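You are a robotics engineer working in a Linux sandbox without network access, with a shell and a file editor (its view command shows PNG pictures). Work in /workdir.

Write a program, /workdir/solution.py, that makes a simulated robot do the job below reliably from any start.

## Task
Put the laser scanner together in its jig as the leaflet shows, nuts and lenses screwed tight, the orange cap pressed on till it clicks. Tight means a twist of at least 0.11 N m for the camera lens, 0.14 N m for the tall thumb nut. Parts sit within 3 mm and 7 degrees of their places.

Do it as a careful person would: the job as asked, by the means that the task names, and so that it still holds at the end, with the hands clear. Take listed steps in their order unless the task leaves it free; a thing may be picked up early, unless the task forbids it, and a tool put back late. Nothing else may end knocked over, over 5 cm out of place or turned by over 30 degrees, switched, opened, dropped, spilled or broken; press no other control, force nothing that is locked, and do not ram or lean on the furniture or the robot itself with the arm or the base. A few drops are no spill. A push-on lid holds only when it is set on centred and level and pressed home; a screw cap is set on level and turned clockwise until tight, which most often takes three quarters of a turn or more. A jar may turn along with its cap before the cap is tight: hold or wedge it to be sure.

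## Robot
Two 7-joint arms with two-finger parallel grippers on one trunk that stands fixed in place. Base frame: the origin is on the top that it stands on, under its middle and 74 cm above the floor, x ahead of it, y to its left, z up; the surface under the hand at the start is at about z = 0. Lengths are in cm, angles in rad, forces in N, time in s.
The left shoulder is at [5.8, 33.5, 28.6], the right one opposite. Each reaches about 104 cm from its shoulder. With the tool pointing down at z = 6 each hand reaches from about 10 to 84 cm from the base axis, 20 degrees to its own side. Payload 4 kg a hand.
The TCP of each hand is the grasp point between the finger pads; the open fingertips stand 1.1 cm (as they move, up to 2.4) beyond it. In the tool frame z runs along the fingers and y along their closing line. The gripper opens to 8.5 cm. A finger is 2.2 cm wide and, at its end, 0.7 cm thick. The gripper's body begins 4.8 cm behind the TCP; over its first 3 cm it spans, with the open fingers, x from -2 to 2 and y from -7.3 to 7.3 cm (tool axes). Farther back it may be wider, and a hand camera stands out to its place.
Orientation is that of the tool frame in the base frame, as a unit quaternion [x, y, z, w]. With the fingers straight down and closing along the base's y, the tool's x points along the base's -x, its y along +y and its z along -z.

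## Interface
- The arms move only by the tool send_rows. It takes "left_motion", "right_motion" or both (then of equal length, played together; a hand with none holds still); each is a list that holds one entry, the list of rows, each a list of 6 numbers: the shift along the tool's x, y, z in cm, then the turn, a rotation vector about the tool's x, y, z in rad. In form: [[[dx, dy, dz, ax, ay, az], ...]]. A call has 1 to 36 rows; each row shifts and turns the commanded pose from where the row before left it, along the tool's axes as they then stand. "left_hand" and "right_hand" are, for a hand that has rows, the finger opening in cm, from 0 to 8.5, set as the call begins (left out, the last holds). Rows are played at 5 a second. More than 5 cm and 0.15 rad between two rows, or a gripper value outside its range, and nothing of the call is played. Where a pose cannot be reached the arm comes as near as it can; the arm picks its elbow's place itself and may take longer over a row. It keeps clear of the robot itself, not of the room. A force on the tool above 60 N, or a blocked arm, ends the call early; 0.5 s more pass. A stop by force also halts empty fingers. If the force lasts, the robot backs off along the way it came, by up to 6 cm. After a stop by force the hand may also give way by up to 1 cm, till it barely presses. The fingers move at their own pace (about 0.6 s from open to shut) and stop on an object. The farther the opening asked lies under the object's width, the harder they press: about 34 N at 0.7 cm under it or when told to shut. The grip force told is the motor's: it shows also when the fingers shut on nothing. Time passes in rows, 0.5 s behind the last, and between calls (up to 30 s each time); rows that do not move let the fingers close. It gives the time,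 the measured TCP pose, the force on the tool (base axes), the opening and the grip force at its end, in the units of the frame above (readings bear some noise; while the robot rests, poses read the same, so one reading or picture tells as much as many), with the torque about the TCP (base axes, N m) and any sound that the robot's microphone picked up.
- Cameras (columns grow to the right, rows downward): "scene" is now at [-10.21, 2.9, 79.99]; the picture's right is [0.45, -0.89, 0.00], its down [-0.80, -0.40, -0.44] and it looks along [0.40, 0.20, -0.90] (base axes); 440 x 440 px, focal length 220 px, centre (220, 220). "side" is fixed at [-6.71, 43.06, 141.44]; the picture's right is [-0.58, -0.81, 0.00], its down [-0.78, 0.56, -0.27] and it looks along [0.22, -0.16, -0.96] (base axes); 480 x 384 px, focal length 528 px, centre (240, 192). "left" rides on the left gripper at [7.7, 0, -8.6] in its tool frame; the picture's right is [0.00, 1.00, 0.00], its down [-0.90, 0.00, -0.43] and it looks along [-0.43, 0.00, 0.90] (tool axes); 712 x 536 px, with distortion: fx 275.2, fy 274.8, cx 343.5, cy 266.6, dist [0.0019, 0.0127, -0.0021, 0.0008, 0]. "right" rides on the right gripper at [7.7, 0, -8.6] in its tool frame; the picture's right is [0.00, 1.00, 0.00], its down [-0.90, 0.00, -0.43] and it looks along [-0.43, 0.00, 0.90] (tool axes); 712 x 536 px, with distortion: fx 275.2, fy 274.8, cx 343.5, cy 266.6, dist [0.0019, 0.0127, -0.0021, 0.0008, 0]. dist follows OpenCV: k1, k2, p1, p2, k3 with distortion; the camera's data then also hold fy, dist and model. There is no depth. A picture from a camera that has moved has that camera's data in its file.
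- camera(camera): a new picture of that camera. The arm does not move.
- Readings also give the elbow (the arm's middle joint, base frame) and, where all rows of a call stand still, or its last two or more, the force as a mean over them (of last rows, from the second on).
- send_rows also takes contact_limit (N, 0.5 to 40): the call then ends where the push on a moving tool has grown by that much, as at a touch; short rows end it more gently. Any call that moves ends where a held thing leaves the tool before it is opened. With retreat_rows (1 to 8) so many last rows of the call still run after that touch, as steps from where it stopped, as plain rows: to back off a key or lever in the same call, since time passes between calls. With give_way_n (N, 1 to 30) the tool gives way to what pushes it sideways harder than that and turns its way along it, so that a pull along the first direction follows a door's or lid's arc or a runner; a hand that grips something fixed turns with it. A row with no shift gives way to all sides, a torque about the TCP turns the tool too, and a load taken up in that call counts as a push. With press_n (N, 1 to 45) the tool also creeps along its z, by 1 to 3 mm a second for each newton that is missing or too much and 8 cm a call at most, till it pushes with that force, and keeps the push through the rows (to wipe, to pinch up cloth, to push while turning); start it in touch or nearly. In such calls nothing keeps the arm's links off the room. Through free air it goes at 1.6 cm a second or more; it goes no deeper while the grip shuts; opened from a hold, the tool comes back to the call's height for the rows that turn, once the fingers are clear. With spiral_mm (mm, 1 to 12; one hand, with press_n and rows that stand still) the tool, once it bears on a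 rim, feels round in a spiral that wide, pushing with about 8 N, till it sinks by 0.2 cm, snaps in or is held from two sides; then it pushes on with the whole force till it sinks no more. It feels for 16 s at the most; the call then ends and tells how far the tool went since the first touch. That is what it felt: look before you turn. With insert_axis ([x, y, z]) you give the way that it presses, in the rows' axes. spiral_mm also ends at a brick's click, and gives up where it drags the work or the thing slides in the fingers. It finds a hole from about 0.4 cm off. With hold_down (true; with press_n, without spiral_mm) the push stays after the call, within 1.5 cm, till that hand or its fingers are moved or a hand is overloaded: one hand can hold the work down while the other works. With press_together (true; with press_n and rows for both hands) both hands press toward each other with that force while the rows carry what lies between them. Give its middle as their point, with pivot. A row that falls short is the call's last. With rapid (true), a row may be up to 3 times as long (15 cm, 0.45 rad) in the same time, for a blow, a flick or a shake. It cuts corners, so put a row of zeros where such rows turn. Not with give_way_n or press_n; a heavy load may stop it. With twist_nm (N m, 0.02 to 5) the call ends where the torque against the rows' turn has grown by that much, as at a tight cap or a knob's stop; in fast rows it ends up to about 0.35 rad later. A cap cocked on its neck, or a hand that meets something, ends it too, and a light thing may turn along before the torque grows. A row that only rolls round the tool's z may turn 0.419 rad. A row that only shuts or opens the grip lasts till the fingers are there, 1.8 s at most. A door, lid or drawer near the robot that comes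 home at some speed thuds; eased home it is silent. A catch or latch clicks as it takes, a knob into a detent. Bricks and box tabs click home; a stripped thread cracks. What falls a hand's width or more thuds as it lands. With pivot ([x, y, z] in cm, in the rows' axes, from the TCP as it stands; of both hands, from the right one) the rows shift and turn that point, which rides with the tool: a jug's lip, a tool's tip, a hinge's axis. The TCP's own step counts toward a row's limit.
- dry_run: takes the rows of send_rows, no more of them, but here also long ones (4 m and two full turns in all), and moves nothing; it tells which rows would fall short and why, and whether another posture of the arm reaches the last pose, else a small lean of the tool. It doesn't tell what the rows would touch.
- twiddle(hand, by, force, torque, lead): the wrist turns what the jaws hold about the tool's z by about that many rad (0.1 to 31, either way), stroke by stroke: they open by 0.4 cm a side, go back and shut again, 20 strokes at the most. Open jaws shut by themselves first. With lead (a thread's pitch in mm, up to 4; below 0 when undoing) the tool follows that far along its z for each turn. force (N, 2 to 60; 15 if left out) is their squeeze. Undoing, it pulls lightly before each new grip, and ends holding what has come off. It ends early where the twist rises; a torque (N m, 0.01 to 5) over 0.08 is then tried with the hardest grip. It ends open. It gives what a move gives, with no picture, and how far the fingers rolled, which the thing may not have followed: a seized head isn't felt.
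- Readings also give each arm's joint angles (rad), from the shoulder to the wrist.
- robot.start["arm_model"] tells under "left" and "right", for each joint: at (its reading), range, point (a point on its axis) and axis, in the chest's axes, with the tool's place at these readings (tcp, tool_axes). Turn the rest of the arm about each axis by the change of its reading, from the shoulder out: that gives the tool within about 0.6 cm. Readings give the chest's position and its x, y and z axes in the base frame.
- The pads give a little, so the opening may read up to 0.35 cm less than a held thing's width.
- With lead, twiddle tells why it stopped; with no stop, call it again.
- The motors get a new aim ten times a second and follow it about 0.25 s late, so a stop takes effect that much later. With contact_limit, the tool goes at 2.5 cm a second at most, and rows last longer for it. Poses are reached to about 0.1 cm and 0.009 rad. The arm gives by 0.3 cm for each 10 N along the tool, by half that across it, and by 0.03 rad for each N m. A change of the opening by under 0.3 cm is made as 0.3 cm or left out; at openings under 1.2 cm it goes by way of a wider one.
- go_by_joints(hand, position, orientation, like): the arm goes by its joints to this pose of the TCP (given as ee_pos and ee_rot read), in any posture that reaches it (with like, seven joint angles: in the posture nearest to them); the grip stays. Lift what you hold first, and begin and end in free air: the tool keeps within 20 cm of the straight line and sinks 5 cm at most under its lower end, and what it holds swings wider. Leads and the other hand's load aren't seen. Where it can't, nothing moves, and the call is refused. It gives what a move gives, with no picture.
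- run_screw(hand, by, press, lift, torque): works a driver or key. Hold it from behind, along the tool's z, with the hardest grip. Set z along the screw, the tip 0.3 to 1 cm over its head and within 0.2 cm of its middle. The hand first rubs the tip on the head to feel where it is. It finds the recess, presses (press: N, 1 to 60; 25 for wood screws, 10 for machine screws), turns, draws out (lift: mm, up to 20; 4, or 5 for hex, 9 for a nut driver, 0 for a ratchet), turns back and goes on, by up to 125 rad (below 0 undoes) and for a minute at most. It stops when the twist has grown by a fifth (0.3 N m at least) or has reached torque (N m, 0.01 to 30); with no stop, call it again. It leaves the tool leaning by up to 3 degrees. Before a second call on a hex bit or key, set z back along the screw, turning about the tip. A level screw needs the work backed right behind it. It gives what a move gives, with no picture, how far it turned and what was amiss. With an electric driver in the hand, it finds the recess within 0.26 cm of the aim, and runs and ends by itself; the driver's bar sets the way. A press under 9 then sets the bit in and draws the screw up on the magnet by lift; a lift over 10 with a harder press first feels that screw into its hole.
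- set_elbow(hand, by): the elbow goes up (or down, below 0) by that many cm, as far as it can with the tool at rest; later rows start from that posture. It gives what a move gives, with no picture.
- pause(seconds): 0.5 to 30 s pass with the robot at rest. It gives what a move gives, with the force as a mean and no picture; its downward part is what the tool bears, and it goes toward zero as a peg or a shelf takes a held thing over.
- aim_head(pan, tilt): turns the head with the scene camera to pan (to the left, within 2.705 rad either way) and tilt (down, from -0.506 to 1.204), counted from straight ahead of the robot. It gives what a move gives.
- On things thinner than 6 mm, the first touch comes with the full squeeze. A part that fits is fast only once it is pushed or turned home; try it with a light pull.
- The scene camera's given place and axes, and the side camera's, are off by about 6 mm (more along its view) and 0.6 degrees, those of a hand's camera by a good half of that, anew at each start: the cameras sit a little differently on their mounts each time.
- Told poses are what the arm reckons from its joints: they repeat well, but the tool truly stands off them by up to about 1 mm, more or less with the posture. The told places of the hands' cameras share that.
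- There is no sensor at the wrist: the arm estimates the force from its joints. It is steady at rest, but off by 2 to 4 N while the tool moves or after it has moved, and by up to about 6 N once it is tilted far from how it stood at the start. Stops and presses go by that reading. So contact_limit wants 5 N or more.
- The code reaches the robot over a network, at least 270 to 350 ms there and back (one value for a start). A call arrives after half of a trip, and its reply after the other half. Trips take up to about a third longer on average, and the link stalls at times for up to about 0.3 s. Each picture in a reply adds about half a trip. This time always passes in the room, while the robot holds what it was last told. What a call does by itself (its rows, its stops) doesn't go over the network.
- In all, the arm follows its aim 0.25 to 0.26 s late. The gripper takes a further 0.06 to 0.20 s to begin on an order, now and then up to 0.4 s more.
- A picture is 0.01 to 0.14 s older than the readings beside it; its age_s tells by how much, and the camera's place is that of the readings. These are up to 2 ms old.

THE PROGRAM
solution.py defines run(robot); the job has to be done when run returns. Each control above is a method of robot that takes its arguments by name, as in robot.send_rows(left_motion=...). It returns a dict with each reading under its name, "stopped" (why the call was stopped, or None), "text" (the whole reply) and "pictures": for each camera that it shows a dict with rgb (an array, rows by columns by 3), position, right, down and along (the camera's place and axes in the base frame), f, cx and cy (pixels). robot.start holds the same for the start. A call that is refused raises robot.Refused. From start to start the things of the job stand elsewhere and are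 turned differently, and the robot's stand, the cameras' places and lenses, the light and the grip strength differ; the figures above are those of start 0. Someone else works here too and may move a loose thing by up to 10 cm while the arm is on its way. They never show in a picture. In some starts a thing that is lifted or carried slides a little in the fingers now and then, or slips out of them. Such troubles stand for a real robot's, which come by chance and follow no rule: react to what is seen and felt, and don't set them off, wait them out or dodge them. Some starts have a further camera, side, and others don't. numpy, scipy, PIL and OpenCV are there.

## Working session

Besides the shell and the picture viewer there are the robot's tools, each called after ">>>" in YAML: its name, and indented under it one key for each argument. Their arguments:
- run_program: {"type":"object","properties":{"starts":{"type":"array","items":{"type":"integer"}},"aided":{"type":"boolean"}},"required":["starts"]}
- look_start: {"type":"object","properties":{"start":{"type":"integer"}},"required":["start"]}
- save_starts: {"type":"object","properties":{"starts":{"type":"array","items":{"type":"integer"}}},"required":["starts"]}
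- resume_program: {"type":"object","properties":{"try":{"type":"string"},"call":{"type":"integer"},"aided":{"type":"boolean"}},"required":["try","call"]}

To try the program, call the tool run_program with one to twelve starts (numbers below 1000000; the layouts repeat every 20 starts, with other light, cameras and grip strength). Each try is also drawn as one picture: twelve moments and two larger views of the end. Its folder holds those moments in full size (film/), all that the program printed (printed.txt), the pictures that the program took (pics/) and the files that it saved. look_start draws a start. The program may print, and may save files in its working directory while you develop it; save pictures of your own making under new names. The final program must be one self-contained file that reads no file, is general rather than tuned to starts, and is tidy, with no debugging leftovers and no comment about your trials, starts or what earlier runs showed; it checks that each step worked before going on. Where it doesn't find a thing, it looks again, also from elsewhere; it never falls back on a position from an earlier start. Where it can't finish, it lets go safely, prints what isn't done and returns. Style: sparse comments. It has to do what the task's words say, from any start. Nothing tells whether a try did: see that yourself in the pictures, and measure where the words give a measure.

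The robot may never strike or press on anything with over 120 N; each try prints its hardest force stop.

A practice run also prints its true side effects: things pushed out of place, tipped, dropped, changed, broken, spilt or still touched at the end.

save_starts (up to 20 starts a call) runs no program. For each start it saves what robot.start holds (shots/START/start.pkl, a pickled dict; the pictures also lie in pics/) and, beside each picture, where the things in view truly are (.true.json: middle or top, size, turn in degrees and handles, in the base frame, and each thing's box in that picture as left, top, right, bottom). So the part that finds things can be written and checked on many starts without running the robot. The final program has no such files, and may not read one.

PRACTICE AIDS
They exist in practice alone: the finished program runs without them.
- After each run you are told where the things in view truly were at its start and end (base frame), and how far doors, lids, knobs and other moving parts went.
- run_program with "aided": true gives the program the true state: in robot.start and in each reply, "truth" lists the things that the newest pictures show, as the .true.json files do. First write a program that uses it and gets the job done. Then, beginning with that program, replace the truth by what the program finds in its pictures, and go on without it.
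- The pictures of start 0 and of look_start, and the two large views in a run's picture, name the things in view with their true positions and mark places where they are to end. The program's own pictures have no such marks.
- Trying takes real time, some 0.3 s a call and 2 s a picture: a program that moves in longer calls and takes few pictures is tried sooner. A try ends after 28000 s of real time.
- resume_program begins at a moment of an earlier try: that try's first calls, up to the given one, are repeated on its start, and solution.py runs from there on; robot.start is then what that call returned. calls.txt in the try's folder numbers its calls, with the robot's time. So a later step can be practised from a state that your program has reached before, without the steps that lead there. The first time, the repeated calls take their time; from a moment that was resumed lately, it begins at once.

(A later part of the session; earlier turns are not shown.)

```bash
cd /workdir && cat src/f_room.py; cat dev_hook.py
```

```text
# ---------------------------------------------------------------- the room

BALL = sphere(30)
MAST = np.array([[-1.0, 0, 0], [-10, 0, 80]])
PILLARS = {side: shoulder(side) * np.array([[1, 1, 0], [1, 1, 1]]) for side in SIDES}
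LEAFLET_WIDTH, LEAFLET_DEPTH, LEAFLET_HEIGHT, LEAFLET_LEAN = 42, 19.3, 26.5, 13.5


def to_segment(points, ends):
    way = ends[1] - ends[0]
    return norm(points - ends[0] - np.clip((points - ends[0]) @ way / (way @ way), 0, 1)[..., None] * way)


def hide_rod(view, ends, radius):
    view.hide(np.concatenate([end + radius * BALL for end in ends]))


class Room:
    """The table and the leaflet, from where the green mat shows. Walls stand at the far and the left edge."""
    XS, YS = np.arange(-15, 95), np.arange(-85, 115)

    def __init__(self, views):
        ground = column(np.transpose(grid(self.XS, self.YS)), 0).reshape(len(self.XS), -1, 3)
        seen = green = 0
        for view in views:
            index = view.index(view.project(ground))
            shown = view.clear[index] > 0
            seen, green = seen + shown, green + (shown & (ODDS[:2, view.codes[index]].max(0) > 0.4))
        self.bare = green > 0.6 * seen
        mat = cv2.morphologyEx(np.uint8(green > 0.15 * seen), cv2.MORPH_OPEN, np.ones((3, 3)))
        rows, columns = self.XS[mat.sum(1) > 20], self.YS[mat.sum(0) > 12]
        if len(rows) < 30 or len(columns) < 30:
            raise Setback("the table is not to be seen")
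        self.far, self.right, self.left = rows.max(), columns.min(), columns.max()

        covered = np.float32(np.where(mat, -1, seen > 0) * (self.YS >= self.right) * (self.YS <= self.left))
        pattern = np.pad(np.ones((7, LEAFLET_WIDTH + 1), np.float32), ((3, 0), (5, 5)), constant_values=-1)
        fit = cv2.filter2D(covered, -1, pattern, anchor=(pattern.shape[1] // 2, 3))
        fit[np.abs(self.XS - (self.far - LEAFLET_DEPTH - 1)) > 4] = -np.inf
        i, j = np.unravel_index(fit.argmax(), fit.shape)
        self.leaflet = np.array([self.XS[i] - 0.5, self.YS[j], 0])

    def mask(self, view):
        """Leave only the table in a view."""
        levels = [grid([-2.0, self.far - inset], [self.right + inset, self.left - inset], [z]) for z, inset in ((0, 2), (9, 14))]
        view.clear &= view.silhouette(np.hstack(levels).T)
        side = [(-0.5, 0), (LEAFLET_DEPTH + 1, 0), (LEAFLET_LEAN, LEAFLET_HEIGHT + 1)]
        view.hide(self.leaflet + [(x, b * (LEAFLET_WIDTH / 2 + 1), z) for x, z in side for b in BOTH])
        return view

    def is_bare(self, points):
        i, j = (np.clip(np.round(points[..., k] - axis[0]), 0, len(axis) - 1).astype(int) for k, axis in enumerate((self.XS, self.YS)))
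        return self.bare[i, j]

    def distance(self, points):
        """How far points are from the walls, the shelf over the table, the leaflet and the camera's mast."""
        x, y, z = np.moveaxis(points, -1, 0)
        ahead, aside = self.leaflet[0] - x, np.abs(y - self.leaflet[1])
        face = (ahead * LEAFLET_HEIGHT + z * LEAFLET_LEAN) / np.hypot(LEAFLET_HEIGHT, LEAFLET_LEAN)
        leaflet = np.maximum(np.maximum(face, z - LEAFLET_HEIGHT), aside - LEAFLET_WIDTH / 2)
        shelf = np.maximum(self.far - 33 - x, 0.9 * (60 - z + 0.45 * (self.far - x)))
        return np.min([self.far - 3 - x, self.left - 1.5 - y, leaflet, shelf, to_segment(points, MAST) - 5], 0)


# ---------------------------------------------------------------- moving the arms

def hand_balls(width):
    """Balls in the tool frame that cover the gripper: x, y, z and radius."""
    fingers = [(0, b * (width / 2 + 0.5), fingertip(width) - z, r) for b in BOTH for z, r in ((0.7, 1.3), (3.0, 1.8))]
    wide = [(x, b * y, z, r) for b in BOTH for x, y, z, r in ((0, 4.8, -5.5, 2.6), (5.8, 2.7, -14.8, 2.8))]
    return np.array(fingers + wide + [(0, 0, -10, 4.3), (8.1, 0, -9.9, 2.8), (-4.4, 0, -9.8, 2.6)])


@functools.lru_cache(None)
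def hand_points(width):
    """Points on the fingers' ends, and coarser ones on the rest of the gripper."""
    fine, coarse = [], []
    for number, (x0, x1, corners) in enumerate(gripper_pieces(width)):
        points, spacing = (fine, 0.45) if number in (0, 1, 4, 5) else (coarse, 1.1)
        for a, b in zip(corners, np.roll(corners, 1, 0)):
            for y, z in np.linspace(a, b, int(norm(b - a) / spacing) + 1, endpoint=False):
                points += [(x, y, z) for x in np.linspace(x0, x1, int((x1 - x0) / spacing) + 2)]
    fine = np.array(fine)
    return fine[fine[:, 2] > fingertip(width) - 3], np.array(coarse)


class Arm:
    """One arm. pose is that of its tool as the pictures have it; its readings fall short of that by bias."""
    GUARD = 20

    def __init__(self, robot, side):
        self.robot, self.side, self.mount, self.bias = robot, side, MOUNT.copy(), np.zeros(3)
        self.held = self.grip = self.parking = None
        self.stopped, self.heard, self.is_parked = "", "", False
        self.told, self.q, self.width = self.readings(robot.start)
        self.pose = self.told

    def readings(self, reply):
        turned, place, q, width = (reply[f"{self.side}_{name}"] for name in ("ee_rot", "ee_pos", "joint angles", "width"))
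        return pose(Rotation.from_quat(turned).as_matrix(), place), np.array(q), width

    def correct(self, T):
        self.pose, self.bias = T, (T - self.told)[:3, 3]

    def is_at(self, goal, leeway=0.45):
        distance, angle = gap(self.pose, goal)
        return not self.stopped and distance < leeway and angle < 0.035

    def call(self, control, goal=None, **arguments):
        """Run a control. The goal, where the readings bear it out, is known more finely than they are."""
        try:
            reply = getattr(self.robot, control)(**arguments)
        except self.robot.Refused as refusal:
            raise Refusal(f"the {self.side} arm refused: {refusal}") from None
        self.told, self.q, self.width = self.readings(reply)
        self.heard += "".join(text for text in reply["text"].splitlines() if text.startswith("heard"))
        self.stopped = reply["stopped"] or ""
        self.pose = shift(*self.bias) @ self.told
        if goal is not None and self.is_at(goal, 0.2):
            self.pose = goal
        if self.held and ("left the" in self.stopped or self.width < self.grip.width / 2 - 0.3):
            raise Slip(f"the {self.held.kind.name} slipped out")
        return reply

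    def rows(self, rows, goal=None, **options):
        return self.call("send_rows", goal, **{self.side + "_motion": [rows.tolist()]}, **options)

    def move(self, target, step=3.0, touch=None):
        """Go straight to the target. With touch, stop at that force and tell whether it got there."""
        limit = touch or self.GUARD * int(target[2, 3] < self.pose[2, 3] - 0.3)
        for _ in range(2):
            path = np.r_[[self.pose], line(self.pose, target, max(step, gap(self.pose, target)[0] / 35))]
            steps = inv(path[:-1]) @ path[1:]
            self.rows(np.c_[steps[:, :3, 3], rotvec(steps)], target, **({"contact_limit": limit} if limit else {}))
            if self.stopped or self.is_at(target, 0.2):
                break
            limit = limit or self.GUARD
        if not touch and not self.is_at(target):
            raise Setback(f"the {self.side} arm fell short: {self.stopped}")
        return self.is_at(target)

    def swing(self, posture, target, whole=True):
        """Go by the joints. If that is refused, go the same way in short legs, by rows where need be."""
        try:
            self.call("go_by_joints", target, hand=self.side, position=(target[:3, 3] - self.bias).tolist(),
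                      orientation=Rotation.from_matrix(target[:3, :3]).as_quat().tolist(), like=posture.tolist())
        except Refusal:
            if not whole:
                return self.move(target)
            for q in np.linspace(self.q, posture, int(np.abs(posture - self.q).max() / 0.25) + 2)[1:-1]:
                self.swing(q, forward(self.side, q)[7], False)
            self.swing(posture, target, False)
        if not self.is_at(target):
            raise Setback(f"the {self.side} arm fell short: {self.stopped}")

    def set_jaws(self, opening):
        self.rows(np.zeros((2, 6)), self.pose, **{self.side + "_hand": float(min(opening, 8.5))})

    def press(self, force, **options):
        """Push straight down."""
        down = (-self.pose[2, :3]).tolist()
        self.rows(np.zeros((7, 6)), press_n=force, **({"insert_axis": down} if down[2] < 0.995 else {}), **options)

    def twiddle(self, by, torque, pitch):
        """Turn what is between the jaws along its thread. Returns how far the fingers rolled."""
        reply = self.call("twiddle", hand=self.side, by=by, force=15, torque=torque, lead=float(np.copysign(10 * pitch, by)))
        return abs(reply.get("fingers rolled", 0))

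    def balls(self, stance=None):
        """Balls that cover the arm, as it is or in another stance."""
        tool, q = stance or (self.pose, self.q)
        hand = hand_balls(8.5)
        return np.r_[column(limbs(self.side, q), 5.0), column(apply(tool, hand[:, :3]), hand[:, 3])]

    def hide(self, view, own):
        joints = forward(self.side, self.q)[[1, 3, 5, 7], :3, 3]
        for ends, radius in zip([PILLARS[self.side], *zip(joints, joints[1:])], (6, 6.5) if own else (6, 6.5, 6.5, 10)):
            hide_rod(view, ends, radius)


# ================= dev hook =================
import os, pickle, time, traceback
np.set_printoptions(precision=2, suppress=True, linewidth=200)
_NAMES={'assembly jig':'jig','back shell':'shell','flat battery':'battery','circuit card':'card','front cover':'cover','laser module':'laser','camera module':'camera','lamp ring':'ring','camera lens':'lens','tall thumb nut':'nut','laser window cap':'cap','optics parts board':'optics board','casing parts board':'casing board','laser scanner leaflet':'leaflet'}
class _D: f=None; t=0; n=0; pic=-1; truth={}; ev=None; job=None; depth=0; now={}; armed=None; dropped=set(); fake=False; tstamp={}
def _log(*a): print(f'[{_D.n} t{_D.t:.0f} c{time.process_time():.0f}]'+'  '*_D.depth,*a,file=_D.f,flush=True)
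def _tp(name,t): return flat(*t['centre'],np.radians(t['yaw']))@(shift(0.7) if name=='shell' else np.eye(4))
def _vs(name,T):
    ts=_D.truth.get(name)
    s=f'{name} {T[:3,3]} tilt {np.degrees(tilt_of(T)):.0f}'
    if not ts: return s
    t=min(ts,key=lambda t:norm(_tp(name,t)[:3,3]-T[:3,3])); P=_tp(name,t); k=KINDS[name]
    y='' if not k.spin else f' dyaw {np.degrees(wrap((yaw_of(T)-yaw_of(P))*k.spin)/k.spin):.1f}'
    return s+f' | true tilt {t["tilt"]} err {(T-P)[:3,3]}{y}'
class _Proxy:
    def __init__(s,r): s.r=r; s.start=r.start; s.Refused=r.Refused
    def __getattr__(s,name):
        def f(**k):
            _D.n+=1
            try: r=getattr(s.r,name)(**k)
            except s.r.Refused as e: _log('REFUSED',name,e); raise
            _D.t=r.get('time_s',_D.t)
            if r.get('truth') is not None and name=='camera':
                new={}
                for t in r['truth']: new.setdefault(_NAMES.get(t['name'],t['name']),[]).append(t)
                _D.now=new
                for n,ts in new.items():
                    old=[o for o in _D.truth.get(n,[]) if all(norm(np.array(o['centre'])-t['centre'])>1 for t in ts)]
                    _D.truth[n]=(ts+old)[:2 if n in('camera','nut','ring','lens') else 1]
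            if name=='camera':
                _D.pic+=1
                for p in r['pictures'].values(): p['no']=_D.pic
            else:
                h=k.get('hand') or ('left' if 'left_motion' in k else 'right')
                extra=[l for l in r['text'].split('\n') if not l.startswith(('left_','right_','time_s','chest','head','joints allow','truth')) and 'joints allow' not in l]
                F=np.array(r[h+'_contact_force'])
                opts={a:b for a,b in k.items() if a not in('hand','position','orientation','like','left_motion','right_motion')}
                if r['stopped'] or opts or norm(F)>7 or any('heard' in l or 'reach' in l for l in extra):
                    _log('.',name,h,opts,'p',np.array(r[h+'_ee_pos']),'F',F.round(1),'w',r[h+'_width'],'g',r[h+'_gripper_force'],'STOP '+str(r['stopped']) if r['stopped'] else '',' | '.join(extra)[:330])
            return r
        return f
def _light(v): return dict(no=v.no,carrier=v.carrier,mount=v.mount.copy(),clear=np.packbits(v.clear>0),shape=v.clear.shape)
def _things(L): return [(t.kind.name,t.T.copy(),t.merit) for t in L]
def _event(what,views,**k):
    j=_D.job
    pickle.dump(dict(what=what,n=_D.n,views=[_light(v) for v in views],fixed=_things(j.fixed),placed=_things(j.placed),loose=_things(j.loose),truth=dict(_D.truth),now=getattr(_D,'now',{}),**k),_D.ev); _D.ev.flush()
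_vi=View.__init__
def _view_init(s,picture,*a,**k): _vi(s,picture,*a,**k); s.no=picture.get('no',-1)
View.__init__=_view_init
_find=find
def find(names,views,known,allowed,hints=(),least=0.2):
    r=_find(names,views,known,allowed,hints,least)
    _event('find',views,names=list(names),known=_things(known),hints=_things(hints),result=_things(r))
    _log('find',names,'pics',[v.no for v in views] if len(views)<5 else len(views))
    for t in r: _log(f'   {t.merit:.2f}',_vs(t.kind.name,t.T))
    return r
def _wrap(cls,name,before=None,after=None):
    f=getattr(cls,name)
    def g(s,*a,**k):
        if before: before(s,*a,**k)
        _D.depth+=1
        try: r=f(s,*a,**k)
        finally: _D.depth-=1
        if after: after(s,r,*a,**k)
        return r
    setattr(cls,name,g)
def _snap(j,step):
    _log('=== attempt',step.name,len(j.placed))
    st=dict(fixed=_things(j.fixed),placed=_things(j.placed),loose=_things(j.loose),room=j.room.__dict__,pic=_D.pic,
            arms=[dict(mount=a.mount,pose=a.pose,bias=a.bias,is_parked=a.is_parked,q=a.q) for a in j.arms])
    pickle.dump(st,open(f'state{_D.n}.pkl','wb'))
def _mv(m):
    if m is None: return None
    return f'{m.arm.side} w{m.grip.width} play {m.play} cost {m.cost:.1f} lean {np.degrees(PI-tilt_of(m.pick.tool)):.0f} hold {inv(m.hold)[:3,3]} '+('seat' if m.outcome is None else f'table {m.outcome.tool[:3,3]} lean {np.degrees(PI-tilt_of(m.outcome.tool)):.0f}')
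_wrap(Job,'carry',_snap)
_wrap(Job,'plan',after=lambda j,r,t,s:_log('plan',_mv(r)))
_wrap(Job,'furnish',after=lambda j,r,v:_log('room',j.room.far,j.room.right,j.room.left,j.room.leaflet,_D.truth.get('leaflet',[{}])[0].get('centre')))
_wrap(Job,'prepare',after=lambda j,r:[_log('jig',_vs('jig',j.fixed[0].T))]+[_log('mount',(a.mount-MOUNT)[:3,3],np.degrees(rotvec(a.mount@inv(MOUNT)))) for a in j.arms])
_wrap(Job,'recover',lambda j,e:_log('!!! SETBACK',type(e).__name__,e,'@',traceback.extract_tb(e.__traceback__)[1:][-3:] and [f.name for f in traceback.extract_tb(e.__traceback__) if f.name!='g']))
_wrap(Job,'align',lambda j,v,*a:(_event('align',v),setattr(_D,'old',j.fixed[0].T.copy())),lambda j,r,*a:_log(f'align dz {r:.2f} moved',(j.fixed[0].T-_D.old)[:2,3],_vs('jig',j.fixed[0].T)))
_wrap(Job,'sight_held',lambda j,a,v,*x:(_event('held',[v],tool=a.pose,held=_things([a.held]),width=a.grip.width),setattr(_D,'oldh',a.held.T.copy())),
      lambda j,r,a,*x:_log('held','SLID' if r else '','moved',(a.held.T-_D.oldh)[:3,3],np.degrees(rotvec(a.held.T@inv(_D.oldh))).round(0),_vs(a.held.kind.name,a.pose@a.held.T)))
_wrap(Job,'lower',after=lambda j,r,a,t,*x,**k:_log(f'lower stopped {(a.pose-t)[2,3]:.2f} above'))
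_wrap(Job,'clearing',after=lambda j,r,*x:_log('clearing',r[0].kind.name,_mv(r[1])))
_wrap(Job,'review',after=lambda j,r,a,p:_log('verdict',r,'' if r==any(norm((_tp(p.kind.name,t)-p.T)[:3,3])<0.45 for t in _D.now.get(p.kind.name,[])) or not _D.now else '!!! REVIEW WRONG'))
for _n in ('pick','insert','set_down','screw','click','survey','put_aside'): _wrap(Job,_n,lambda j,*a,_n=_n,**k:_log(_n))
_refine=refine
def refine(things,views,others=(),*a,**k):
    r=_refine(things,views,others,*a,**k)
    if traceback.extract_stack(limit=2)[0].name=='pick':
        T=things[0].T; n=things[0].kind.name; U=r[0]@T
        _event('fit pick',views,T=T,name=n,known=_things(others)); _log(f'fit pick {r[1][0]/r[1][1]:.2f} pics',[v.no for v in views],'moved',(U-T)[:3,3],f'{np.degrees(KINDS[n].gap(U,T)[1]):.1f}deg',_vs(n,U))
    return r
_fit=Judge.fit
def _jfit(s,T,*a,**k):
    r=_fit(s,T,*a,**k)
    caller=traceback.extract_stack(limit=2)[0].name
    if caller=='<listcomp>': caller=traceback.extract_stack(limit=3)[0].name
    if caller in('pick','review'):
        _event('fit '+caller,s.views,T=T,name=s.kind.name,known=_things(s.known)); _log(f'fit {caller} {r.merit:.2f} pics',[v.no for v in s.views],'moved',(r.T-T)[:3,3],f'{np.degrees(s.kind.gap(r.T,T)[1]):.1f}deg',_vs(s.kind.name,r.T))
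    return r
Judge.fit=_jfit
_ji=Job.__init__
def _jinit(s,*a): _ji(s,*a); _D.job=s
Job.__init__=_jinit
CAP=5
_START=int(os.getcwd().rsplit('start',1)[1]) if 'start' in os.getcwd() else 0
CHAOS=100<=_START<1000
_rec=Job.recover
def _recover(j,e):
    _rec(j,e)
    if j.setbacks>=CAP: raise Defeat('DEV CAP '+str(e))
Job.recover=_recover
_sv=Job.survey
def _survey(j):
    _D.tstamp['s']=_D.tstamp.get('s',0)+1
    if _D.tstamp['s']>6: raise Defeat('DEV too many surveys')
    _sv(j)
Job.survey=_survey
if CHAOS:
    _cr=np.random.default_rng(_START)
    def _drop(a):
        _log('CHAOS drop',a.held.kind.name,_D.armed,(a.pose@a.held.T)[:3,3]); _D.armed=None
        h,a.held=a.held,None; a.set_jaws(min(a.grip.width+1.0,8.5)); a.robot.pause(seconds=1); a.held=h
        raise Slip(f'the {h.kind.name} slipped out')
    def _arm_chaos(j,r,thing,move):
        k=len(j.placed)
        if k not in _D.dropped and move.outcome is None:
            _D.dropped.add(k)
            if _cr.random()<(0.9 if thing.kind.name=='card' else 0.4): _D.armed=str(_cr.choice(['lift','early','way','hover'],p=[0.15,0.45,0.3,0.1]))
        if _D.armed=='lift': _drop(move.arm)
    _wrap(Job,'pick',after=_arm_chaos)
    _sw=Arm.swing
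    def _swing(a,q,T,*x):
        if a.held and _D.armed in('early','way'):
            q=a.q+(q-a.q)*(_cr.uniform(0.03,0.3) if _D.armed=='early' else _cr.uniform(0.3,0.95)); _sw(a,q,forward(a.side,q)[7]); _drop(a)
        _sw(a,q,T,*x)
    Arm.swing=_swing
    _wrap(Job,'hover',after=lambda j,r,a,s:_drop(a) if _D.armed else None)
    _tw=Arm.twiddle
    def _twiddle(a,by,*x):
        r=_tw(a,by,*x)
        if by<0: _D.fake=True
        return r*0.2 if _START%4==0 and not _D.fake and a.grip.kind.name==('lens' if _START%8 else 'nut') else r
    Arm.twiddle=_twiddle
RESUME=None
_run=run
def run(robot):
    _D.f=open('log.txt','w'); _D.ev=open('events.pkl','wb')
    if 'left_ee_pos' not in robot.start: robot.start=robot.pause(seconds=0.5)
    if RESUME:
        st=pickle.load(open(RESUME,'rb'))
        def prep(j):
            for k in('fixed','placed','loose'): setattr(j,k,[Thing(KINDS[n],T,m) for n,T,m in st[k]])
            j.room=Room.__new__(Room); j.room.__dict__.update(st['room'])
            for a,d in zip(j.arms,st['arms']): a.mount[:]=d['mount']; a.is_parked=d['is_parked']; a.parking=j.parking(a)
        Job.prepare=prep
    try: _run(_Proxy(robot))
    except BaseException: _log(traceback.format_exc()); raise
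    finally:
        import resource
        _log('END placed',len(_D.job.placed),'rss',resource.getrusage(resource.RUSAGE_SELF).ru_maxrss//1024)
```

```bash
cd /workdir && cat src/g_plan.py
```

```text
# ---------------------------------------------------------------- planning

class Grip:
    """The tool poses, in a kind's frame, at which the pads close along the y of the axes on two opposite patches."""

    def __init__(self, name, width, span, z0, z1, axes=np.eye(4)):
        self.kind, self.width, self.axes = KINDS[name], width, axes
        leans = np.arange(-180, 180, 7.5) if self.kind.faces[0] < 1 else np.arange(-45, 46, 7.5)
        lean, across, depth = grid(np.radians(leans), np.arange(-3, 4) * 0.28, np.arange(-0.3, 1.5, 0.13))
        tip, middle = fingertip(width), self.axes @ shift(z=(z0 + z1 - self.kind.shape.height) / 2)
        tools = middle @ turn("y", lean) @ DOWN @ shift(across, 0, depth - tip)

        def on_pad(points):
            x, _, z = np.moveaxis(spread(inv(tools), points), -1, 0)
            return x, z, np.minimum(1.1 - np.abs(x), tip - z)

        u, v = grid(np.linspace(-span, span, 7 if span else 1), np.linspace(z0 - z1, z1 - z0, 17) / 2)
        x, z, bite = on_pad(apply(middle, np.c_[u, 0 * u, v]))
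        extent = np.hypot(*[np.maximum(np.where(bite > 0.1, a, -9).max(1) - np.where(bite > 0.1, a, 9).min(1), 0) for a in (x, z)])
        wider = self.kind.hull[np.abs(self.kind.hull @ self.axes[:3, 1]) > width / 2 + 0.1]
        enough = bite.max(1) > 0.08 if min(2 * span or 1, z1 - z0) < 0.35 else (extent > 0.45) & (bite.max(1) > 0.3)
        good = enough & (on_pad(wider)[2] < -0.2).all(1)
        self.tools, self.lean, self.across = tools[good], lean[good], across[good]
        self.cost = 0.6 / np.maximum(extent[good], 0.2) + 0.3 / bite.max(1)[good] + 0.15 * np.abs(self.across)
        self.tips = self.tools[:, 2, 3] - tip + self.kind.shape.height / 2
        self.turns = self.kind.alikes if self.kind.spin else turn("z", np.arange(24) * PI / 12)

    def rests(self):
        """The faces that the kind can be set down on with the jaws level, with the holds that allow it and their costs."""
        found = []
        for T in turn("y", np.arange(4) * PI / 2) @ inv(self.axes):
            face = raised(T, -apply(T, self.kind.skin[:, :3])[:, 2].min())
            tools = face @ self.tools
            cost = self.cost + 3 * self.overhang(tools) + tilt_of(tools @ DOWN) ** 2 + tilt_of(face)
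            cost += finger_cost(raised(tools, np.minimum(self.overhang(tools), 0.55)), self.width, self.width + 1.4, FLAT)
            if face[2, 3] < 2.6:
                found.append((face, self.tools[np.isfinite(cost)], cost[np.isfinite(cost)]))
        return found

    def overhang(self, tools):
        """By how much these tool poses have to be raised for the fingertips to clear the table."""
        return np.maximum(0.15 - spread(tools, hand_points(self.width + 1.4)[0])[..., 2].min(-1), 0)


def rank(T):
    """0 for upright, 1 for lying and 2 for upside down."""
    return round(tilt_of(T) / (PI / 2))


ENDWISE, TOP_TO_FOOT = turn("z", PI / 2), turn("x", PI / 2)
GRIPS = [
    Grip("shell", 5.8, 1.6, 0, 1.33), Grip("shell", 5.8, 1.6, 0, 1.33, turn("z", PI)), Grip("cover", 5.8, 1.6, 0, 2.2),
    Grip("card", 0.3, 1.6, 0.8, 2.5), Grip("card", 7.6, 0.15, 1.5, 2.5, ENDWISE), Grip("card", 2.5, 1.6, 1.1, 1.4, TOP_TO_FOOT),
    Grip("battery", 1.0, 1.6, 0.4, 2.5), Grip("battery", 7.0, 0.5, 0, 2.5, ENDWISE), Grip("battery", 2.5, 1.6, 0.75, 1.75, TOP_TO_FOOT),
    Grip("laser", 1.22, 0, 2.55, 4.2), Grip("laser", 1.8, 0, 0, 2.55), Grip("camera", 3.0, 1.5, 0, 2.55),
    Grip("nut", 2.2, 0, 1.15, 2.3), Grip("ring", 4.2, 0, 0, 0.9), Grip("cap", 2.1, 0, 0, 1.4), Grip("lens", 2.8, 0, 0.82, 3.3),
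    *[Grip(name, height, 0.4, height / 2 - 0.4, height / 2 + 0.4, TOP_TO_FOOT)
      for name in ("laser", "camera", "nut", "cap", "lens") for height in [SHAPES[name].height]]]

# Thread length and pitch, the torque to ask for, and how high over the part's foot the fingers sweep clear.
Thread = namedtuple("Thread", "length pitch torque tips")
THREADS = {"nut": Thread(0.7, 0.1, 0.26, 1.25), "lens": Thread(0.35, 0.125, 0.24, 2.1)}

Move = namedtuple("Move", "cost arm grip hold pick play outcome")
Stance = namedtuple("Stance", "tool q")
RELEASE, STANDOFF = 0.8, 6.0
FLAT = Relief([])


def finger_cost(tools, width, opening, relief):
    """The cost of how near the gripper comes to the things; infinite where it would touch them."""
    cost, index = np.full(len(tools), np.inf), np.flatnonzero(tools[:, 2, 2] < -0.5)
    (shut, _), (wide, body) = hand_points(width), hand_points(min(opening, 8.5))
    fingers = np.r_[shut, wide]
    for points, margin, least in ((shut[shut[:, 2] > fingertip(width) - 0.01], 0.2, 0.09), (fingers, 0.2, 0.09), (body, 0.6, 0.5)):
        if len(index):
            over = np.concatenate([relief.over(spread(part, points), margin).min(-1)
                                   for part in np.array_split(tools[index], len(index) // 500 + 1)])
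            cost[index] = np.where(over > least, 0.06 / np.clip(over, 0.01, 0.4) if points is not body else
                                   cost[index] + 0.5 / np.clip(over, 0.01, 2), np.inf)
            index = index[over > least]
    for margin in (0.4, 0.8) if len(index) else ():
        cost[index] += 0.35 * (relief.over(spread(tools[index], fingers[::3]), margin).min(-1) < 0.05)
    return cost


class Planner:
    """Works out postures, ways and grasps among the things that are known."""

    def __init__(self, arms):
        self.arms, self.room, self.fixed, self.placed, self.loose = arms, None, [], [], []

    def things(self, *without):
        return [thing for thing in self.fixed + self.placed + self.loose if thing not in without]

    def other(self, arm):
        return next(other for other in self.arms if other is not arm)

    def clearance(self, arm, q, tools, hand, obstacles):
        """How far postures, with the hand's balls, keep from the room, the table, the pillars and the obstacles."""
        points = np.concatenate([limbs(arm.side, q), apply(tools, hand[:, :3])], 1)
        count = points.shape[1] - len(hand)
        distance = np.minimum(self.room.distance(points), to_segment(points, PILLARS[self.other(arm).side]) - 5)
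        distance[:, 6:] = np.minimum(distance[:, 6:], to_segment(points[:, 6:], PILLARS[arm.side]) - 6)
        distance[:, :count] = np.minimum(distance[:, :count], points[:, :count, 2] - 3)
        for *centre, radius in obstacles:
            distance = np.minimum(distance, norm(points - centre) - radius - 2)
        return (distance - np.r_[np.full(count, 4.8), hand[:, 3]]).min(1)

    def postures(self, arm, tools, width, obstacles=None):
        """For each row of tool poses the best postures of one swivel, and their cost. The other arm counts as parked."""
        if obstacles is None:
            obstacles = self.other(arm).balls(self.other(arm).parking)
        best, cost = np.zeros(tools.shape[:2] + (7,)), np.full(len(tools), np.inf)
        for swivel in (0, 0.35, -0.35, 0.7, -0.7):
            index = np.flatnonzero(cost > 0.6 + abs(swivel))
            q = inverse(arm.side, tools[index], swivel)
            good = (slack(q) > 0).all(1) & (np.ptp(q, axis=1).max(-1) < 1.5)
            index, q = index[good], q[good]
            if len(index):
                free = self.clearance(arm, q.reshape(-1, 7), tools[index].reshape(-1, 4, 4), hand_balls(width), obstacles).reshape(len(q), -1)
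                new = (1.2 * abs(swivel) + 2 * np.maximum(0.3 - slack(q), 0) + 0.05 * q[..., 6] ** 2 + 0.25 * np.maximum(5 - free, 0)
                       + 3 * np.maximum(0.3 - np.abs(q[..., 5]), 0) * np.abs(q[..., 4]) + np.where(free > 0.8, 0, np.inf)).max(1)
                better = new < cost[index]
                best[index[better]], cost[index[better]] = q[better], new[better]
        return best, cost

    def accesses(self, arm, tools, width):
        """Postures and costs for tool poses that are also to be left backwards and upwards."""
        q, cost = self.postures(arm, np.stack([tools, tools @ shift(z=-STANDOFF), raised(tools, STANDOFF / 2),
                                               raised(tools, STANDOFF + 1)], 1), width)
        return q[:, 0], cost

    def route(self, arm, goal):
        """Straight up, over by the joints, straight down. Returns the stances from the first top to the last."""
        relief, obstacles, hand = Relief(self.things()), self.other(arm).balls(), hand_balls(arm.width)
        points = np.concatenate(hand_points(round(arm.width, 1)))[::3]
        if arm.held:
            load = apply(arm.held.T, arm.held.kind.hull)
            points, hand = np.r_[points, load], np.r_[hand, column(load[::8], 0.5)]

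        def margins(q, tools):
            return self.clearance(arm, q, tools, hand, obstacles), relief.over(spread(tools, points), 1.6).min(-1), slack(q)

        nodes, lifts = [], []
        for tool, q in Stance(arm.pose, arm.q), goal:
            tools = raised(tool, np.arange(0, 25, 1.5))
            q = np.r_[[q], follow(arm.side, q, tools[1:])]
            room, over, ease = margins(q, tools)
            safe = np.cumprod((room > min(0.5, room[0] - 0.2)) & (ease > min(-0.04, ease[0] - 0.02))) * (over > 2.3)
            index = np.flatnonzero(safe)[::2]
            nodes += map(Stance, tools[index], q[index])
            lifts.append(index * 1.5)
        starts, ends = np.arange(len(lifts[0])), len(lifts[0]) + np.arange(len(lifts[1]))
        verdicts = {}
        for scatter in (0, 0.25, 0.5, 0.9) if len(starts) and len(ends) else ():
            if scatter:
                a, b = (np.array([nodes[i].q for i in RNG.choice(group, 300)]) for group in (starts, ends))
                q = a + (b - a) * RNG.uniform(-0.5, 1.5, (300, 1)).clip(0, 1) + RNG.normal(0, scatter, (300, 7)) * [1, 0.5, 1, 1, 1, 1, 1]
                tools = forward(arm.side, q)[7]
                room, over, ease = margins(q, tools)
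                good = (room > 2.5) & (over > 3) & (ease > 0.05) & (tools[:, 2, 2] < -0.3)
                nodes += list(map(Stance, tools[good], q[good]))[:50]
            q = np.array([node.q for node in nodes])
            graph = np.zeros((len(q) + 2,) * 2)
            graph[2:, 2:] = 1 + 3 * np.abs(q[:, None] - q).max(-1) + norm(q[:, None] - q)
            graph[0, 2 + starts], graph[2 + ends, 1] = 0.1 + 0.15 * lifts[0], 0.1 + 0.15 * lifts[1]
            for _ in range(120):
                for (i, j), free in verdicts.items():
                    graph[2 + i, 2 + j] *= free
                before, way = dijkstra(graph, indices=0, return_predecessors=True)[1], []
                while before[way[0] + 2 if way else 1] > 0:
                    way.insert(0, before[way[0] + 2 if way else 1] - 2)
                for i, j in set(zip(way, way[1:])) - set(verdicts):
                    path = np.linspace(q[i], q[j], 4 + int(15 * np.abs(q[j] - q[i]).max()))
                    room, over, _ = margins(path, forward(arm.side, path)[7])
                    verdicts[i, j] = over.min() > 2 and room.min() > min(2, room[0] - 0.2, room[-1] - 0.2)
                if not way:
                    break
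                if all(verdicts[leg] for leg in zip(way, way[1:])):
                    legs = np.concatenate([np.linspace(q[i], q[j], int(np.abs(q[j] - q[i])[:6].max() / 1.2) + 2)[1:]
                                           for i, j in zip(way, way[1:])])[:-1]
                    return [nodes[way[0]], *map(Stance, forward(arm.side, legs)[7], legs), nodes[way[-1]]]
        raise Setback(f"there is no free way for the {arm.side} arm")

    def parking(self, arm):
        """A stance at the arm's own side of the table."""
        x, y, z, yaw = grid([14, 22, 30, 36], np.arange(36, 70, 4), [22, 28], PI + np.arange(-3, 4) * 0.5)
        tools = flat(x, y * SIDES[arm.side], z, yaw) @ DOWN
        q, cost = self.postures(arm, tools[:, None], 8.5, [])
        best = (cost - 0.06 * np.minimum(y, 56) + 0.01 * x).argmin()
        return Stance(tools[best], q[best, 0])

    def vantage(self, arm, aim, eyes, yaw=None):
        """The cost and the stances of one tool orientation that put the camera at these places around the aim."""
        yaws, pitch, roll, scale = grid(np.arange(16) * PI / 8, [0, 0.3, -0.3, 0.55, -0.55], [0, 0.3, -0.3, 0.55, -0.55], [1, 1.3])
        R = (turn("z", yaws) @ DOWN @ turn("y", pitch) @ turn("x", roll))[:, None, :3, :3]
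        offsets = scale[:, None, None] * np.multiply(eyes, [1, 1, -1]) - MOUNT[:3, 3]
        tools = pose(R, aim + (R @ offsets[..., None])[..., 0])
        q, cost = self.postures(arm, tools, 8.5)
        over = Relief(self.things()).over(spread(tools.reshape(-1, 4, 4), np.concatenate(hand_points(8.5))[::4]), 1.6)
        cost[(over.reshape(len(R), -1).min(1) < 2.5) | (tools[..., 2, 3].min(1) < 8.5)] = np.inf
        cost += 0.25 * np.abs(q[:, 0] - arm.q).max(1) + 1.5 * np.hypot(pitch, roll) + 4 * (scale - 1) + RNG.uniform(0, 0.15, len(R))
        best = (cost + (0 if yaw is None else 2 * np.abs(wrap(yaws - yaw)))).argmin()
        return cost[best], list(map(Stance, tools[best], q[best]))

    def reaches(self, arms, grip, holds, frames, opening, relief):
        """For each arm the costs and postures of the holds (rows) on a thing in each of the frames (columns)."""
        tools = frames @ holds[:, None]
        fingers = finger_cost(tools.reshape(-1, 4, 4), grip.width, opening, relief).reshape(tools.shape[:2])
        leans = np.unique(holds[:, :3, 2].round(3) + 0, axis=0, return_inverse=True)[1].ravel()
        rows, columns = np.nonzero(np.isfinite(fingers))
        _, sample, group = np.unique(leans[rows] * len(frames) + columns, return_index=True, return_inverse=True)
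        for arm in arms:
            q, cost = np.zeros(fingers.shape + (7,)), fingers.copy()
            postures, strain = self.accesses(arm, tools[rows[sample], columns[sample]], opening)
            q[rows, columns] = postures[group]
            cost[rows, columns] += (strain + RNG.uniform(0, 0.1, len(strain)))[group]
            yield cost, Stance(tools, q)

    def seatings(self, kind, seat):
        """For each grip and arm the holds with which the kind can be put in its seat, and their costs."""
        relief, found = Relief(self.fixed + self.placed), []
        for grip in (grip for grip in GRIPS if grip.kind is kind):
            fit = np.abs(grip.lean) < (0.95 if grip.width > 7.5 else 0.55)
            if kind.name in (*THREADS, "cap"):
                fit = (grip.lean == 0) & (grip.across == 0) & (grip.tips > (THREADS[kind.name].tips if kind.name in THREADS else 0.4))
            holds, cost = grip.tools[fit], (grip.cost + 2 * np.abs(grip.lean) + 0.5 * np.abs(grip.across) + 1.5 * (grip.width > 6))[fit]
            frames = seat @ grip.turns[grip.turns[:, 2, 2] > 0][::1 if kind.spin else 2]
            for arm, (strain, _) in zip(self.arms, self.reaches(self.arms, grip, holds, frames, grip.width + RELEASE, relief)):
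                total = cost + strain.min(1)
                if np.isfinite(total).any():
                    found.append((grip, [arm], holds[np.isfinite(total)], total[np.isfinite(total)]))
        return found

    def picks(self, thing, grip, arms, holds, costs, play, relief):
        """For each arm and lean the best move that picks the thing up with one of the holds."""
        frames, moves = thing.T @ grip.turns, {}
        if not thing.kind.spin:
            frames = thing.T @ turn("z", np.arctan2(thing.T[2, 1], thing.T[2, 0])) @ grip.turns
            frames = frames[np.abs(frames[:, 2, 1]) < 0.3]
        for arm, (strain, picks) in zip(arms, self.reaches(arms, grip, holds, frames, grip.width + play, relief)):
            total = costs[:, None] + strain + tilt_of(picks.tool @ DOWN) ** 2 + np.abs(frames[:, 2, 1])
            total += 3 * (frames[:, :3, 2] @ thing.T[:3, 2] < 0) + 0.3 * arm.is_parked
            for row in np.argsort(total.min(1))[:np.isfinite(total).any(1).sum()]:
                best = row, total[row].argmin()
                moves.setdefault((arm, *holds[row, :3, 2].round(3)),
                                 Move(total[best], arm, grip, holds[row], Stance(picks.tool[best], picks.q[best]), play, None))
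        return list(moves.values())

    def spot(self, arm, grip, hold, face, start, relief, takers):
        """The cost and stance of the best place in the open to set a thing down, within the takers' reach."""
        room, count = self.room, 2500
        goals = flat(RNG.uniform(10, room.far - 20, count), RNG.uniform(room.right + 9, room.left - 12, count), 0,
                     RNG.uniform(-PI, PI, count)) @ face
        hull = spread(goals, grip.kind.hull[::3]) * [1, 1, 0]
        crowding = sum(relief.over(hull, margin).min(-1) < -0.05 for margin in (1.6, 3.0, 5.0))
        ranges = [norm((goals[:, :3, 3] - shoulder(taker.side))[:, :2]) for taker in takers]
        cost = (0.7 * crowding + 0.015 * norm(goals[:, :3, 3] - start) + 0.15 * np.abs(np.clip(goals[:, 0, 3], 24, room.far - 32) - goals[:, 0, 3])
                + 0.15 * np.maximum(np.abs(np.array(ranges) - 52) - 10, 0).min(0))
        index = np.argsort(cost)
        index = index[((crowding < 3) & room.is_bare(hull).all(-1))[index]][:250]
        tools = raised(goals[index] @ hold, grip.overhang((face @ hold)[None])[0])
        q, strain = self.accesses(arm, tools, grip.width + 1.4)
        cost = cost[index] + strain + finger_cost(tools, grip.width, grip.width + 1.4, relief)
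        if not np.isfinite(cost).any():
            return np.inf, None
        return cost.min(), Stance(tools[cost.argmin()], q[cost.argmin()])

    def detours(self, thing, relief, play, takers, worst):
        """Moves that set the thing down in the open, on a face of that rank or better."""
        moves = []
        for grip in (grip for grip in GRIPS if grip.kind is thing.kind):
            for face, holds, costs in grip.rests:
                if rank(face) <= min(worst, rank(thing.T)):
                    moves += [(move, face) for move in self.picks(thing, grip, self.arms, holds, costs, play, relief)]
        for move, face in sorted(moves, key=lambda pair: pair[0].cost)[:6]:
            _, stance = self.spot(move.arm, move.grip, move.hold, face, thing.place, relief, takers)
            if stance:
                yield move._replace(outcome=stance)

    def plan(self, thing, seat):
        """The first move on the way to the seat: straight there, or by way of the table."""
        relief, seatings = Relief(self.things(thing)), self.seatings(thing.kind, seat)
        takers = [arms[0] for _, arms, _, _ in seatings]

        def first(thing, stops, play):
            if not stops:
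                moves = [move for way in seatings for move in self.picks(thing, *way, play, relief)]
                return min(moves, key=lambda move: move.cost, default=None)
            for move in self.detours(thing, relief, play, takers, stops - 1):
                if first(Thing(thing.kind, FLAT.rested(thing.kind, (move.outcome.tool @ inv(move.hold))[None])[0]), stops - 1, 1.4):
                    return move

        for stops, play in ((0, 1.4), (0, 0.8), (1, 1.4), (1, 0.8), (2, 1.4), (2, 0.8), (3, 0.8)) if seatings else ():
            move = first(thing, stops, play)
            if move:
                return move

    def clearing(self, thing):
        """A neighbour that may be in the thing's way, and a move that takes it into the open."""
        def spacing(other):
            return other.kind.shape.distance(apply(inv(other.T) @ thing.T, thing.kind.hull)).min()

        for other in sorted((other for other in self.loose if other is not thing and spacing(other) < 4), key=spacing):
            for move in self.detours(other, Relief(self.things(other)), 0.8, self.arms, 2):
                return other, move
        raise Setback(f"the {thing.kind.name} can't be got at")
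```

```bash
cd /workdir && head -30 runs/017_start115/log.txt | cut -c1-220; cat ev.py; cat data.py | head -60; cat vis.py | head -40; cat t43.py
```

```text
[1 t2 c4]   . aim_head right {'pan': -0.35, 'tilt': 1.0} p [ 44.62 -11.15  24.79] F [-0.1  0.   0.1] w 8.51 g 0.0  
[3 t4 c4]   . aim_head right {'pan': 0.55, 'tilt': 1.0} p [ 44.62 -11.15  24.79] F [ 0.   0.1 -0.1] w 8.51 g 0.0  
[4 t4 c4]   room 74 -51 84 [52.5 19.   0. ] [62.3, 18.2, 13.3]
[28 t63 c6]   room 75 -51 84 [53.5 17.   0. ] [62.3, 18.2, 13.3]
[28 t63 c8]   find ['jig'] pics 9
[28 t63 c8]      0.49 jig [58.34 13.37  1.2 ] tilt 0 | true tilt 0 err [22.74 -5.73  0.  ] dyaw 56.4
[38 t100 c9]   . send_rows right {'contact_limit': 20} p [ 13.91 -67.91  21.92] F [-0.7 -0.7 -0.3] w 8.51 g 0.0  
[45 t116 c17]   find ['shell', 'cover'] pics 15
[45 t116 c17]      0.75 cover [34.18 47.43  1.77] tilt 1 | true tilt 0 err [ 0.18  0.03 -0.13] dyaw -0.2
[45 t116 c17]      0.30 shell [48.17 54.06  4.76] tilt 13 | true tilt 11 err [-0.15  0.19  0.76] dyaw 6.5
[45 t116 c25]   find ['optics board', 'casing board'] pics 15
[45 t116 c25]      0.84 casing board [35.24 47.34  0.77] tilt 0 | true tilt 0 err [ 0.24  0.04 -0.03] dyaw -0.1
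[45 t116 c25]      0.77 optics board [ 36.41 -12.35   1.  ] tilt 0 | true tilt 0 err [ 0.01 -0.35 -0.  ] dyaw 0.1
[45 t116 c27]   find ['card', 'battery'] pics 15
[45 t116 c27]      0.58 battery [29.36 55.67  2.02] tilt 0 | true tilt 0 err [ 0.16 -0.03 -0.08] dyaw 0.3
[45 t116 c27]      0.45 card [24.77 42.92  2.02] tilt 0 | true tilt 0 err [ 0.27 -0.08 -0.08] dyaw 0.1
[45 t116 c35]   find ['laser', 'ring', 'ring', 'cap'] pics 15
[45 t116 c35]      0.68 ring [35.73 -3.14  1.25] tilt 0 | true tilt 0 err [ 0.03 -0.34 -0.05]
[45 t116 c35]      0.67 cap [ 46.49 -25.22   0.96] tilt 25 | true tilt 26 err [ 0.09 -0.32 -0.14]
[45 t116 c35]      0.58 ring [ 22.84 -20.63   1.07] tilt 16 | true tilt 18 err [-0.06 -0.43 -0.03]
[45 t116 c35]      0.48 laser [ 52.39 -16.48   0.9 ] tilt 90 | true tilt 90 err [-0.01 -0.38 -0.  ]
[45 t116 c52]   find ['camera', 'camera', 'nut', 'nut', 'lens', 'lens'] pics 15
[45 t116 c52]      0.62 lens [24.62 -0.98  2.16] tilt 4 | true tilt 0 err [-0.08 -0.38 -0.34]
[45 t116 c52]      0.48 lens [ 27.41 -10.38   2.44] tilt 0 | true tilt 0 err [ 0.01 -0.38 -0.06]
[45 t116 c65]   find ['camera', 'camera', 'nut', 'nut'] pics 15
[45 t116 c65] jig jig [58.16 12.91  1.2 ] tilt 0 | true tilt 0 err [22.56 -6.19  0.  ] dyaw 56.8
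[45 t116 c65] mount [ 0.25 -0.57  0.6 ] [-0.43  0.38 -0.47]
[45 t116 c65] mount [-0.01  0.1   0.03] [ 0.02  0.83 -0.07]
[45 t116 c65] === attempt shell 0
[45 t116 c65]   plan None
from data import *
def events(d):
    f=open(f'/workdir/runs/{d}/events.pkl','rb')
    while True:
        try: yield pickle.load(f)
        except (EOFError,pickle.UnpicklingError): return
_files={}
def picfile(d,no):
    if d not in _files: _files[d]=[f for f in sorted(glob.glob(f'/workdir/runs/{d}/pics/*.png'),key=lambda f:int(os.path.basename(f).split('_')[0])) if '/000_' not in f]
    return _files[d][no]
def views(d,e):
    out=[]
    for l in e['views']:
        v=View(vis.load(picfile(d,l['no'])),l['mount']); v.carrier=l['carrier']; v.no=l['no']
        v.clear=np.unpackbits(l['clear'])[:v.clear.size].reshape(l['shape']); out.append(v)
    return out
def things(L): return [Thing(KINDS[n],T,m) for n,T,m in L]
def tpose(name,t): return flat(*t['centre'],np.radians(t['yaw']))@(shift(0.7) if name=='shell' else np.eye(4))
def shade(v,im_only=False):
    w=View.__new__(View); w.__dict__.update(v.__dict__); w.rgb=np.where(v.clear[...,None]>0,v.rgb,(v.rgb*0.5+np.array([90,0,0])).astype(np.uint8)); return w
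import glob,json,pickle,os
import numpy as np
from PIL import Image
import lib
from lib import *
import vis
np.set_printoptions(precision=2,suppress=True,linewidth=170)
NAMES={'assembly jig':'jig','back shell':'shell','flat battery':'battery','circuit card':'card','front cover':'cover','laser module':'laser','camera module':'camera','lamp ring':'ring','camera lens':'lens','tall thumb nut':'nut','laser window cap':'cap','optics parts board':'optics board','casing parts board':'casing board','laser scanner leaflet':'leaflet'}
def dataset(s,mounts=None):
    d=[x for x in glob.glob(f'/workdir/runs/00[789]_start{s}')][0]
    D=pickle.load(open(d+'/shots.pkl','rb'))
    fs=[f for f in sorted(glob.glob(d+'/pics/*.png')) if '/000_' not in f]
    assert len(fs)==len(D['shots'])
    if mounts is None:
        f=f'/workdir/cache/mount{s}.pkl'
        mounts=pickle.load(open(f,'rb')) if os.path.exists(f) else {h:MOUNT.copy() for h in SIDES}
    V=[]
    for f,sh in zip(fs,D['shots']):
        v=View(vis.load(f),mounts[sh['side']],8.5); v.side=sh['side']; v.tag=sh['tag']; v.shot=sh; V.append(v)
    T={}
    for tr in [D['truth']]+[sh['truth'] for sh in D['shots']]:
        for t in tr:
            k=NAMES[t['name']]; L=T.setdefault(k,[])
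            if not any(norm(np.array(u['centre'])-t['centre'])<1 for u in L): L.append(t)
    return V,T,mounts,D['table']
def overlay(v,items,X,half,size=400,gamma=0.8,dots=True):
    uv=v.project(np.array([X],float))[0]; h=half*v.f[0]/apply(inv(v.camera),np.array([X],float))[0,2]; k=size/2/h
    M=np.array([[1/k,0,uv[0]-h],[0,1/k,uv[1]-h]])
    im=cv2.warpAffine(v.rgb,M,(size,size),flags=cv2.INTER_CUBIC|cv2.WARP_INVERSE_MAP)
    im=(255*(im/255.)**gamma).astype(np.uint8)
    for sh,T in items:
        m=EdgeMatch(v,sh,T,0.1)
        for p in (m.uv-uv+h)*k: cv2.circle(im,tuple(np.int32(np.round(p*16))),12,(255,0,255),-1,cv2.LINE_AA,4)
    return im
def topview(v,T,z,hx,hy,res=0.04,g=1.0):
    U,W=np.meshgrid(np.arange(-hx,hx,res),np.arange(hy,-hy,-res))
    uv=v.project(apply(T,np.stack([U,W,0*U+z],-1)))
    im=(255*(lookup(v.rgb,uv[...,0],uv[...,1],cv2.INTER_CUBIC)/255.)**0.7).astype(np.uint8)
    for x in np.arange(-int(hx),hx,g):
        for y in np.arange(-int(hy),hy,g): cv2.circle(im,(int(round((x+hx)/res)),int(round((hy-y)/res))),2 if x==0 or y==0 else 1,(255,0,0),-1)
    return im
class Prior:
    def __init__(s,sig): s.sig=np.array(sig,float); s.size=len(sig)
    def __call__(s,x): return x/s.sig
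import numpy as np, json, glob, cv2
from PIL import Image
def load(path):
    path=path.replace('.png','').replace('.json','')
    d=json.load(open(path+'.json')); d={k:(np.array(v) if isinstance(v,list) else v) for k,v in d.items()}
    d['rgb']=np.array(Image.open(path+'.png').convert('RGB')); return d
def proj(p,X):
    X=np.asarray(X,float); D=X-p['position']
    z=D@p['along']; x=D@p['right']/z; y=D@p['down']/z
    if 'dist' in p:
        k1,k2,p1,p2,k3=p['dist']; r=x*x+y*y; f=1+k1*r+k2*r*r+k3*r**3
        x,y=x*f+2*p1*x*y+p2*(r+2*x*x), y*f+p1*(r+2*y*y)+2*p2*x*y
    return np.stack([p['f']*x+p['cx'],p.get('fy',p['f'])*y+p['cy']],-1)
def rect(p,o,u,v,ur,vr,res):
    U,V=np.meshgrid(np.arange(*ur,res),np.arange(*vr,res))
    X=np.asarray(o)+U[...,None]*np.asarray(u)+V[...,None]*np.asarray(v)
    uv=proj(p,X).astype(np.float32)
    return cv2.remap(p['rgb'],uv[...,0],uv[...,1],cv2.INTER_CUBIC)
def crop(p,X,half,size=400):
    uv=proj(p,X); d=np.dot(np.asarray(X)-p['position'],p['along']); h=half*p['f']/d
    M=np.array([[2*h/size,0,uv[0]-h],[0,2*h/size,uv[1]-h]])
    return cv2.warpAffine(p['rgb'],M,(size,size),flags=cv2.INTER_CUBIC|cv2.WARP_INVERSE_MAP)
def sheet(ims,cols,path,gamma=1.0):
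    h=max(i.shape[0] for i in ims); w=max(i.shape[1] for i in ims)
    rows=-(-len(ims)//cols); W=np.zeros((rows*h,cols*w,3),np.uint8)
    for k,i in enumerate(ims): W[k//cols*h:k//cols*h+i.shape[0],k%cols*w:k%cols*w+i.shape[1]]=i
    if gamma!=1: W=(255*(W/255.)**gamma).astype(np.uint8)
    Image.fromarray(W).save(path)
from ev import *
import sys,time
runs=sorted(os.path.basename(p) for p in glob.glob('runs/01[45]_start*'))
for k in eval(sys.argv[1]):
    d=runs[k]; t0=time.time()
    E=[]
    for e in events(d):
        if e['what']=='find' and len(e['views'])>10: E.append(e)
        elif E: break
    e=E[0]; st=pickle.load(open(sorted(glob.glob(f'runs/{d}/state*.pkl'),key=os.path.getmtime)[0],'rb'))
    j=Job.__new__(Job); Planner.__init__(j,[]); j.room=Room.__new__(Room); j.room.__dict__.update(st['room']); j.fixed=things(e['fixed'])
    V=[j.room.mask(v) for v in views(d,e)]
    boards=("optics board","casing board")
    j.recognise(V,[SEARCH_ORDER[0],boards,*SEARCH_ORDER[1:]],[*boards,*j.missing()])
    old=[n for n,_,_ in st['loose']]; out=[]
    for t in j.loose:
        n=t.kind.name; ts=e['truth'].get(n,[])
        if not ts: out.append(n+'?'); continue
        u=min(ts,key=lambda u:norm(tpose(n,u)[:3,3]-t.place)); err=norm(tpose(n,u)[:3,3]-t.place); dt=abs(np.degrees(tilt_of(t.T))-u['tilt'])
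        if err>0.7 or dt>20 and n!='battery': out.append(f'{n} err {err:.1f} dtilt {dt:.0f} m{t.merit:.2f}')
    miss=j.missing()
    for t in j.loose: miss.remove(t.kind.name)
    print(d,'old',len(old),'new',len(j.loose),'missing',miss,out,'least %.2f'%min(t.merit for t in j.loose),f'{time.time()-t0:.0f}s',flush=True)
```

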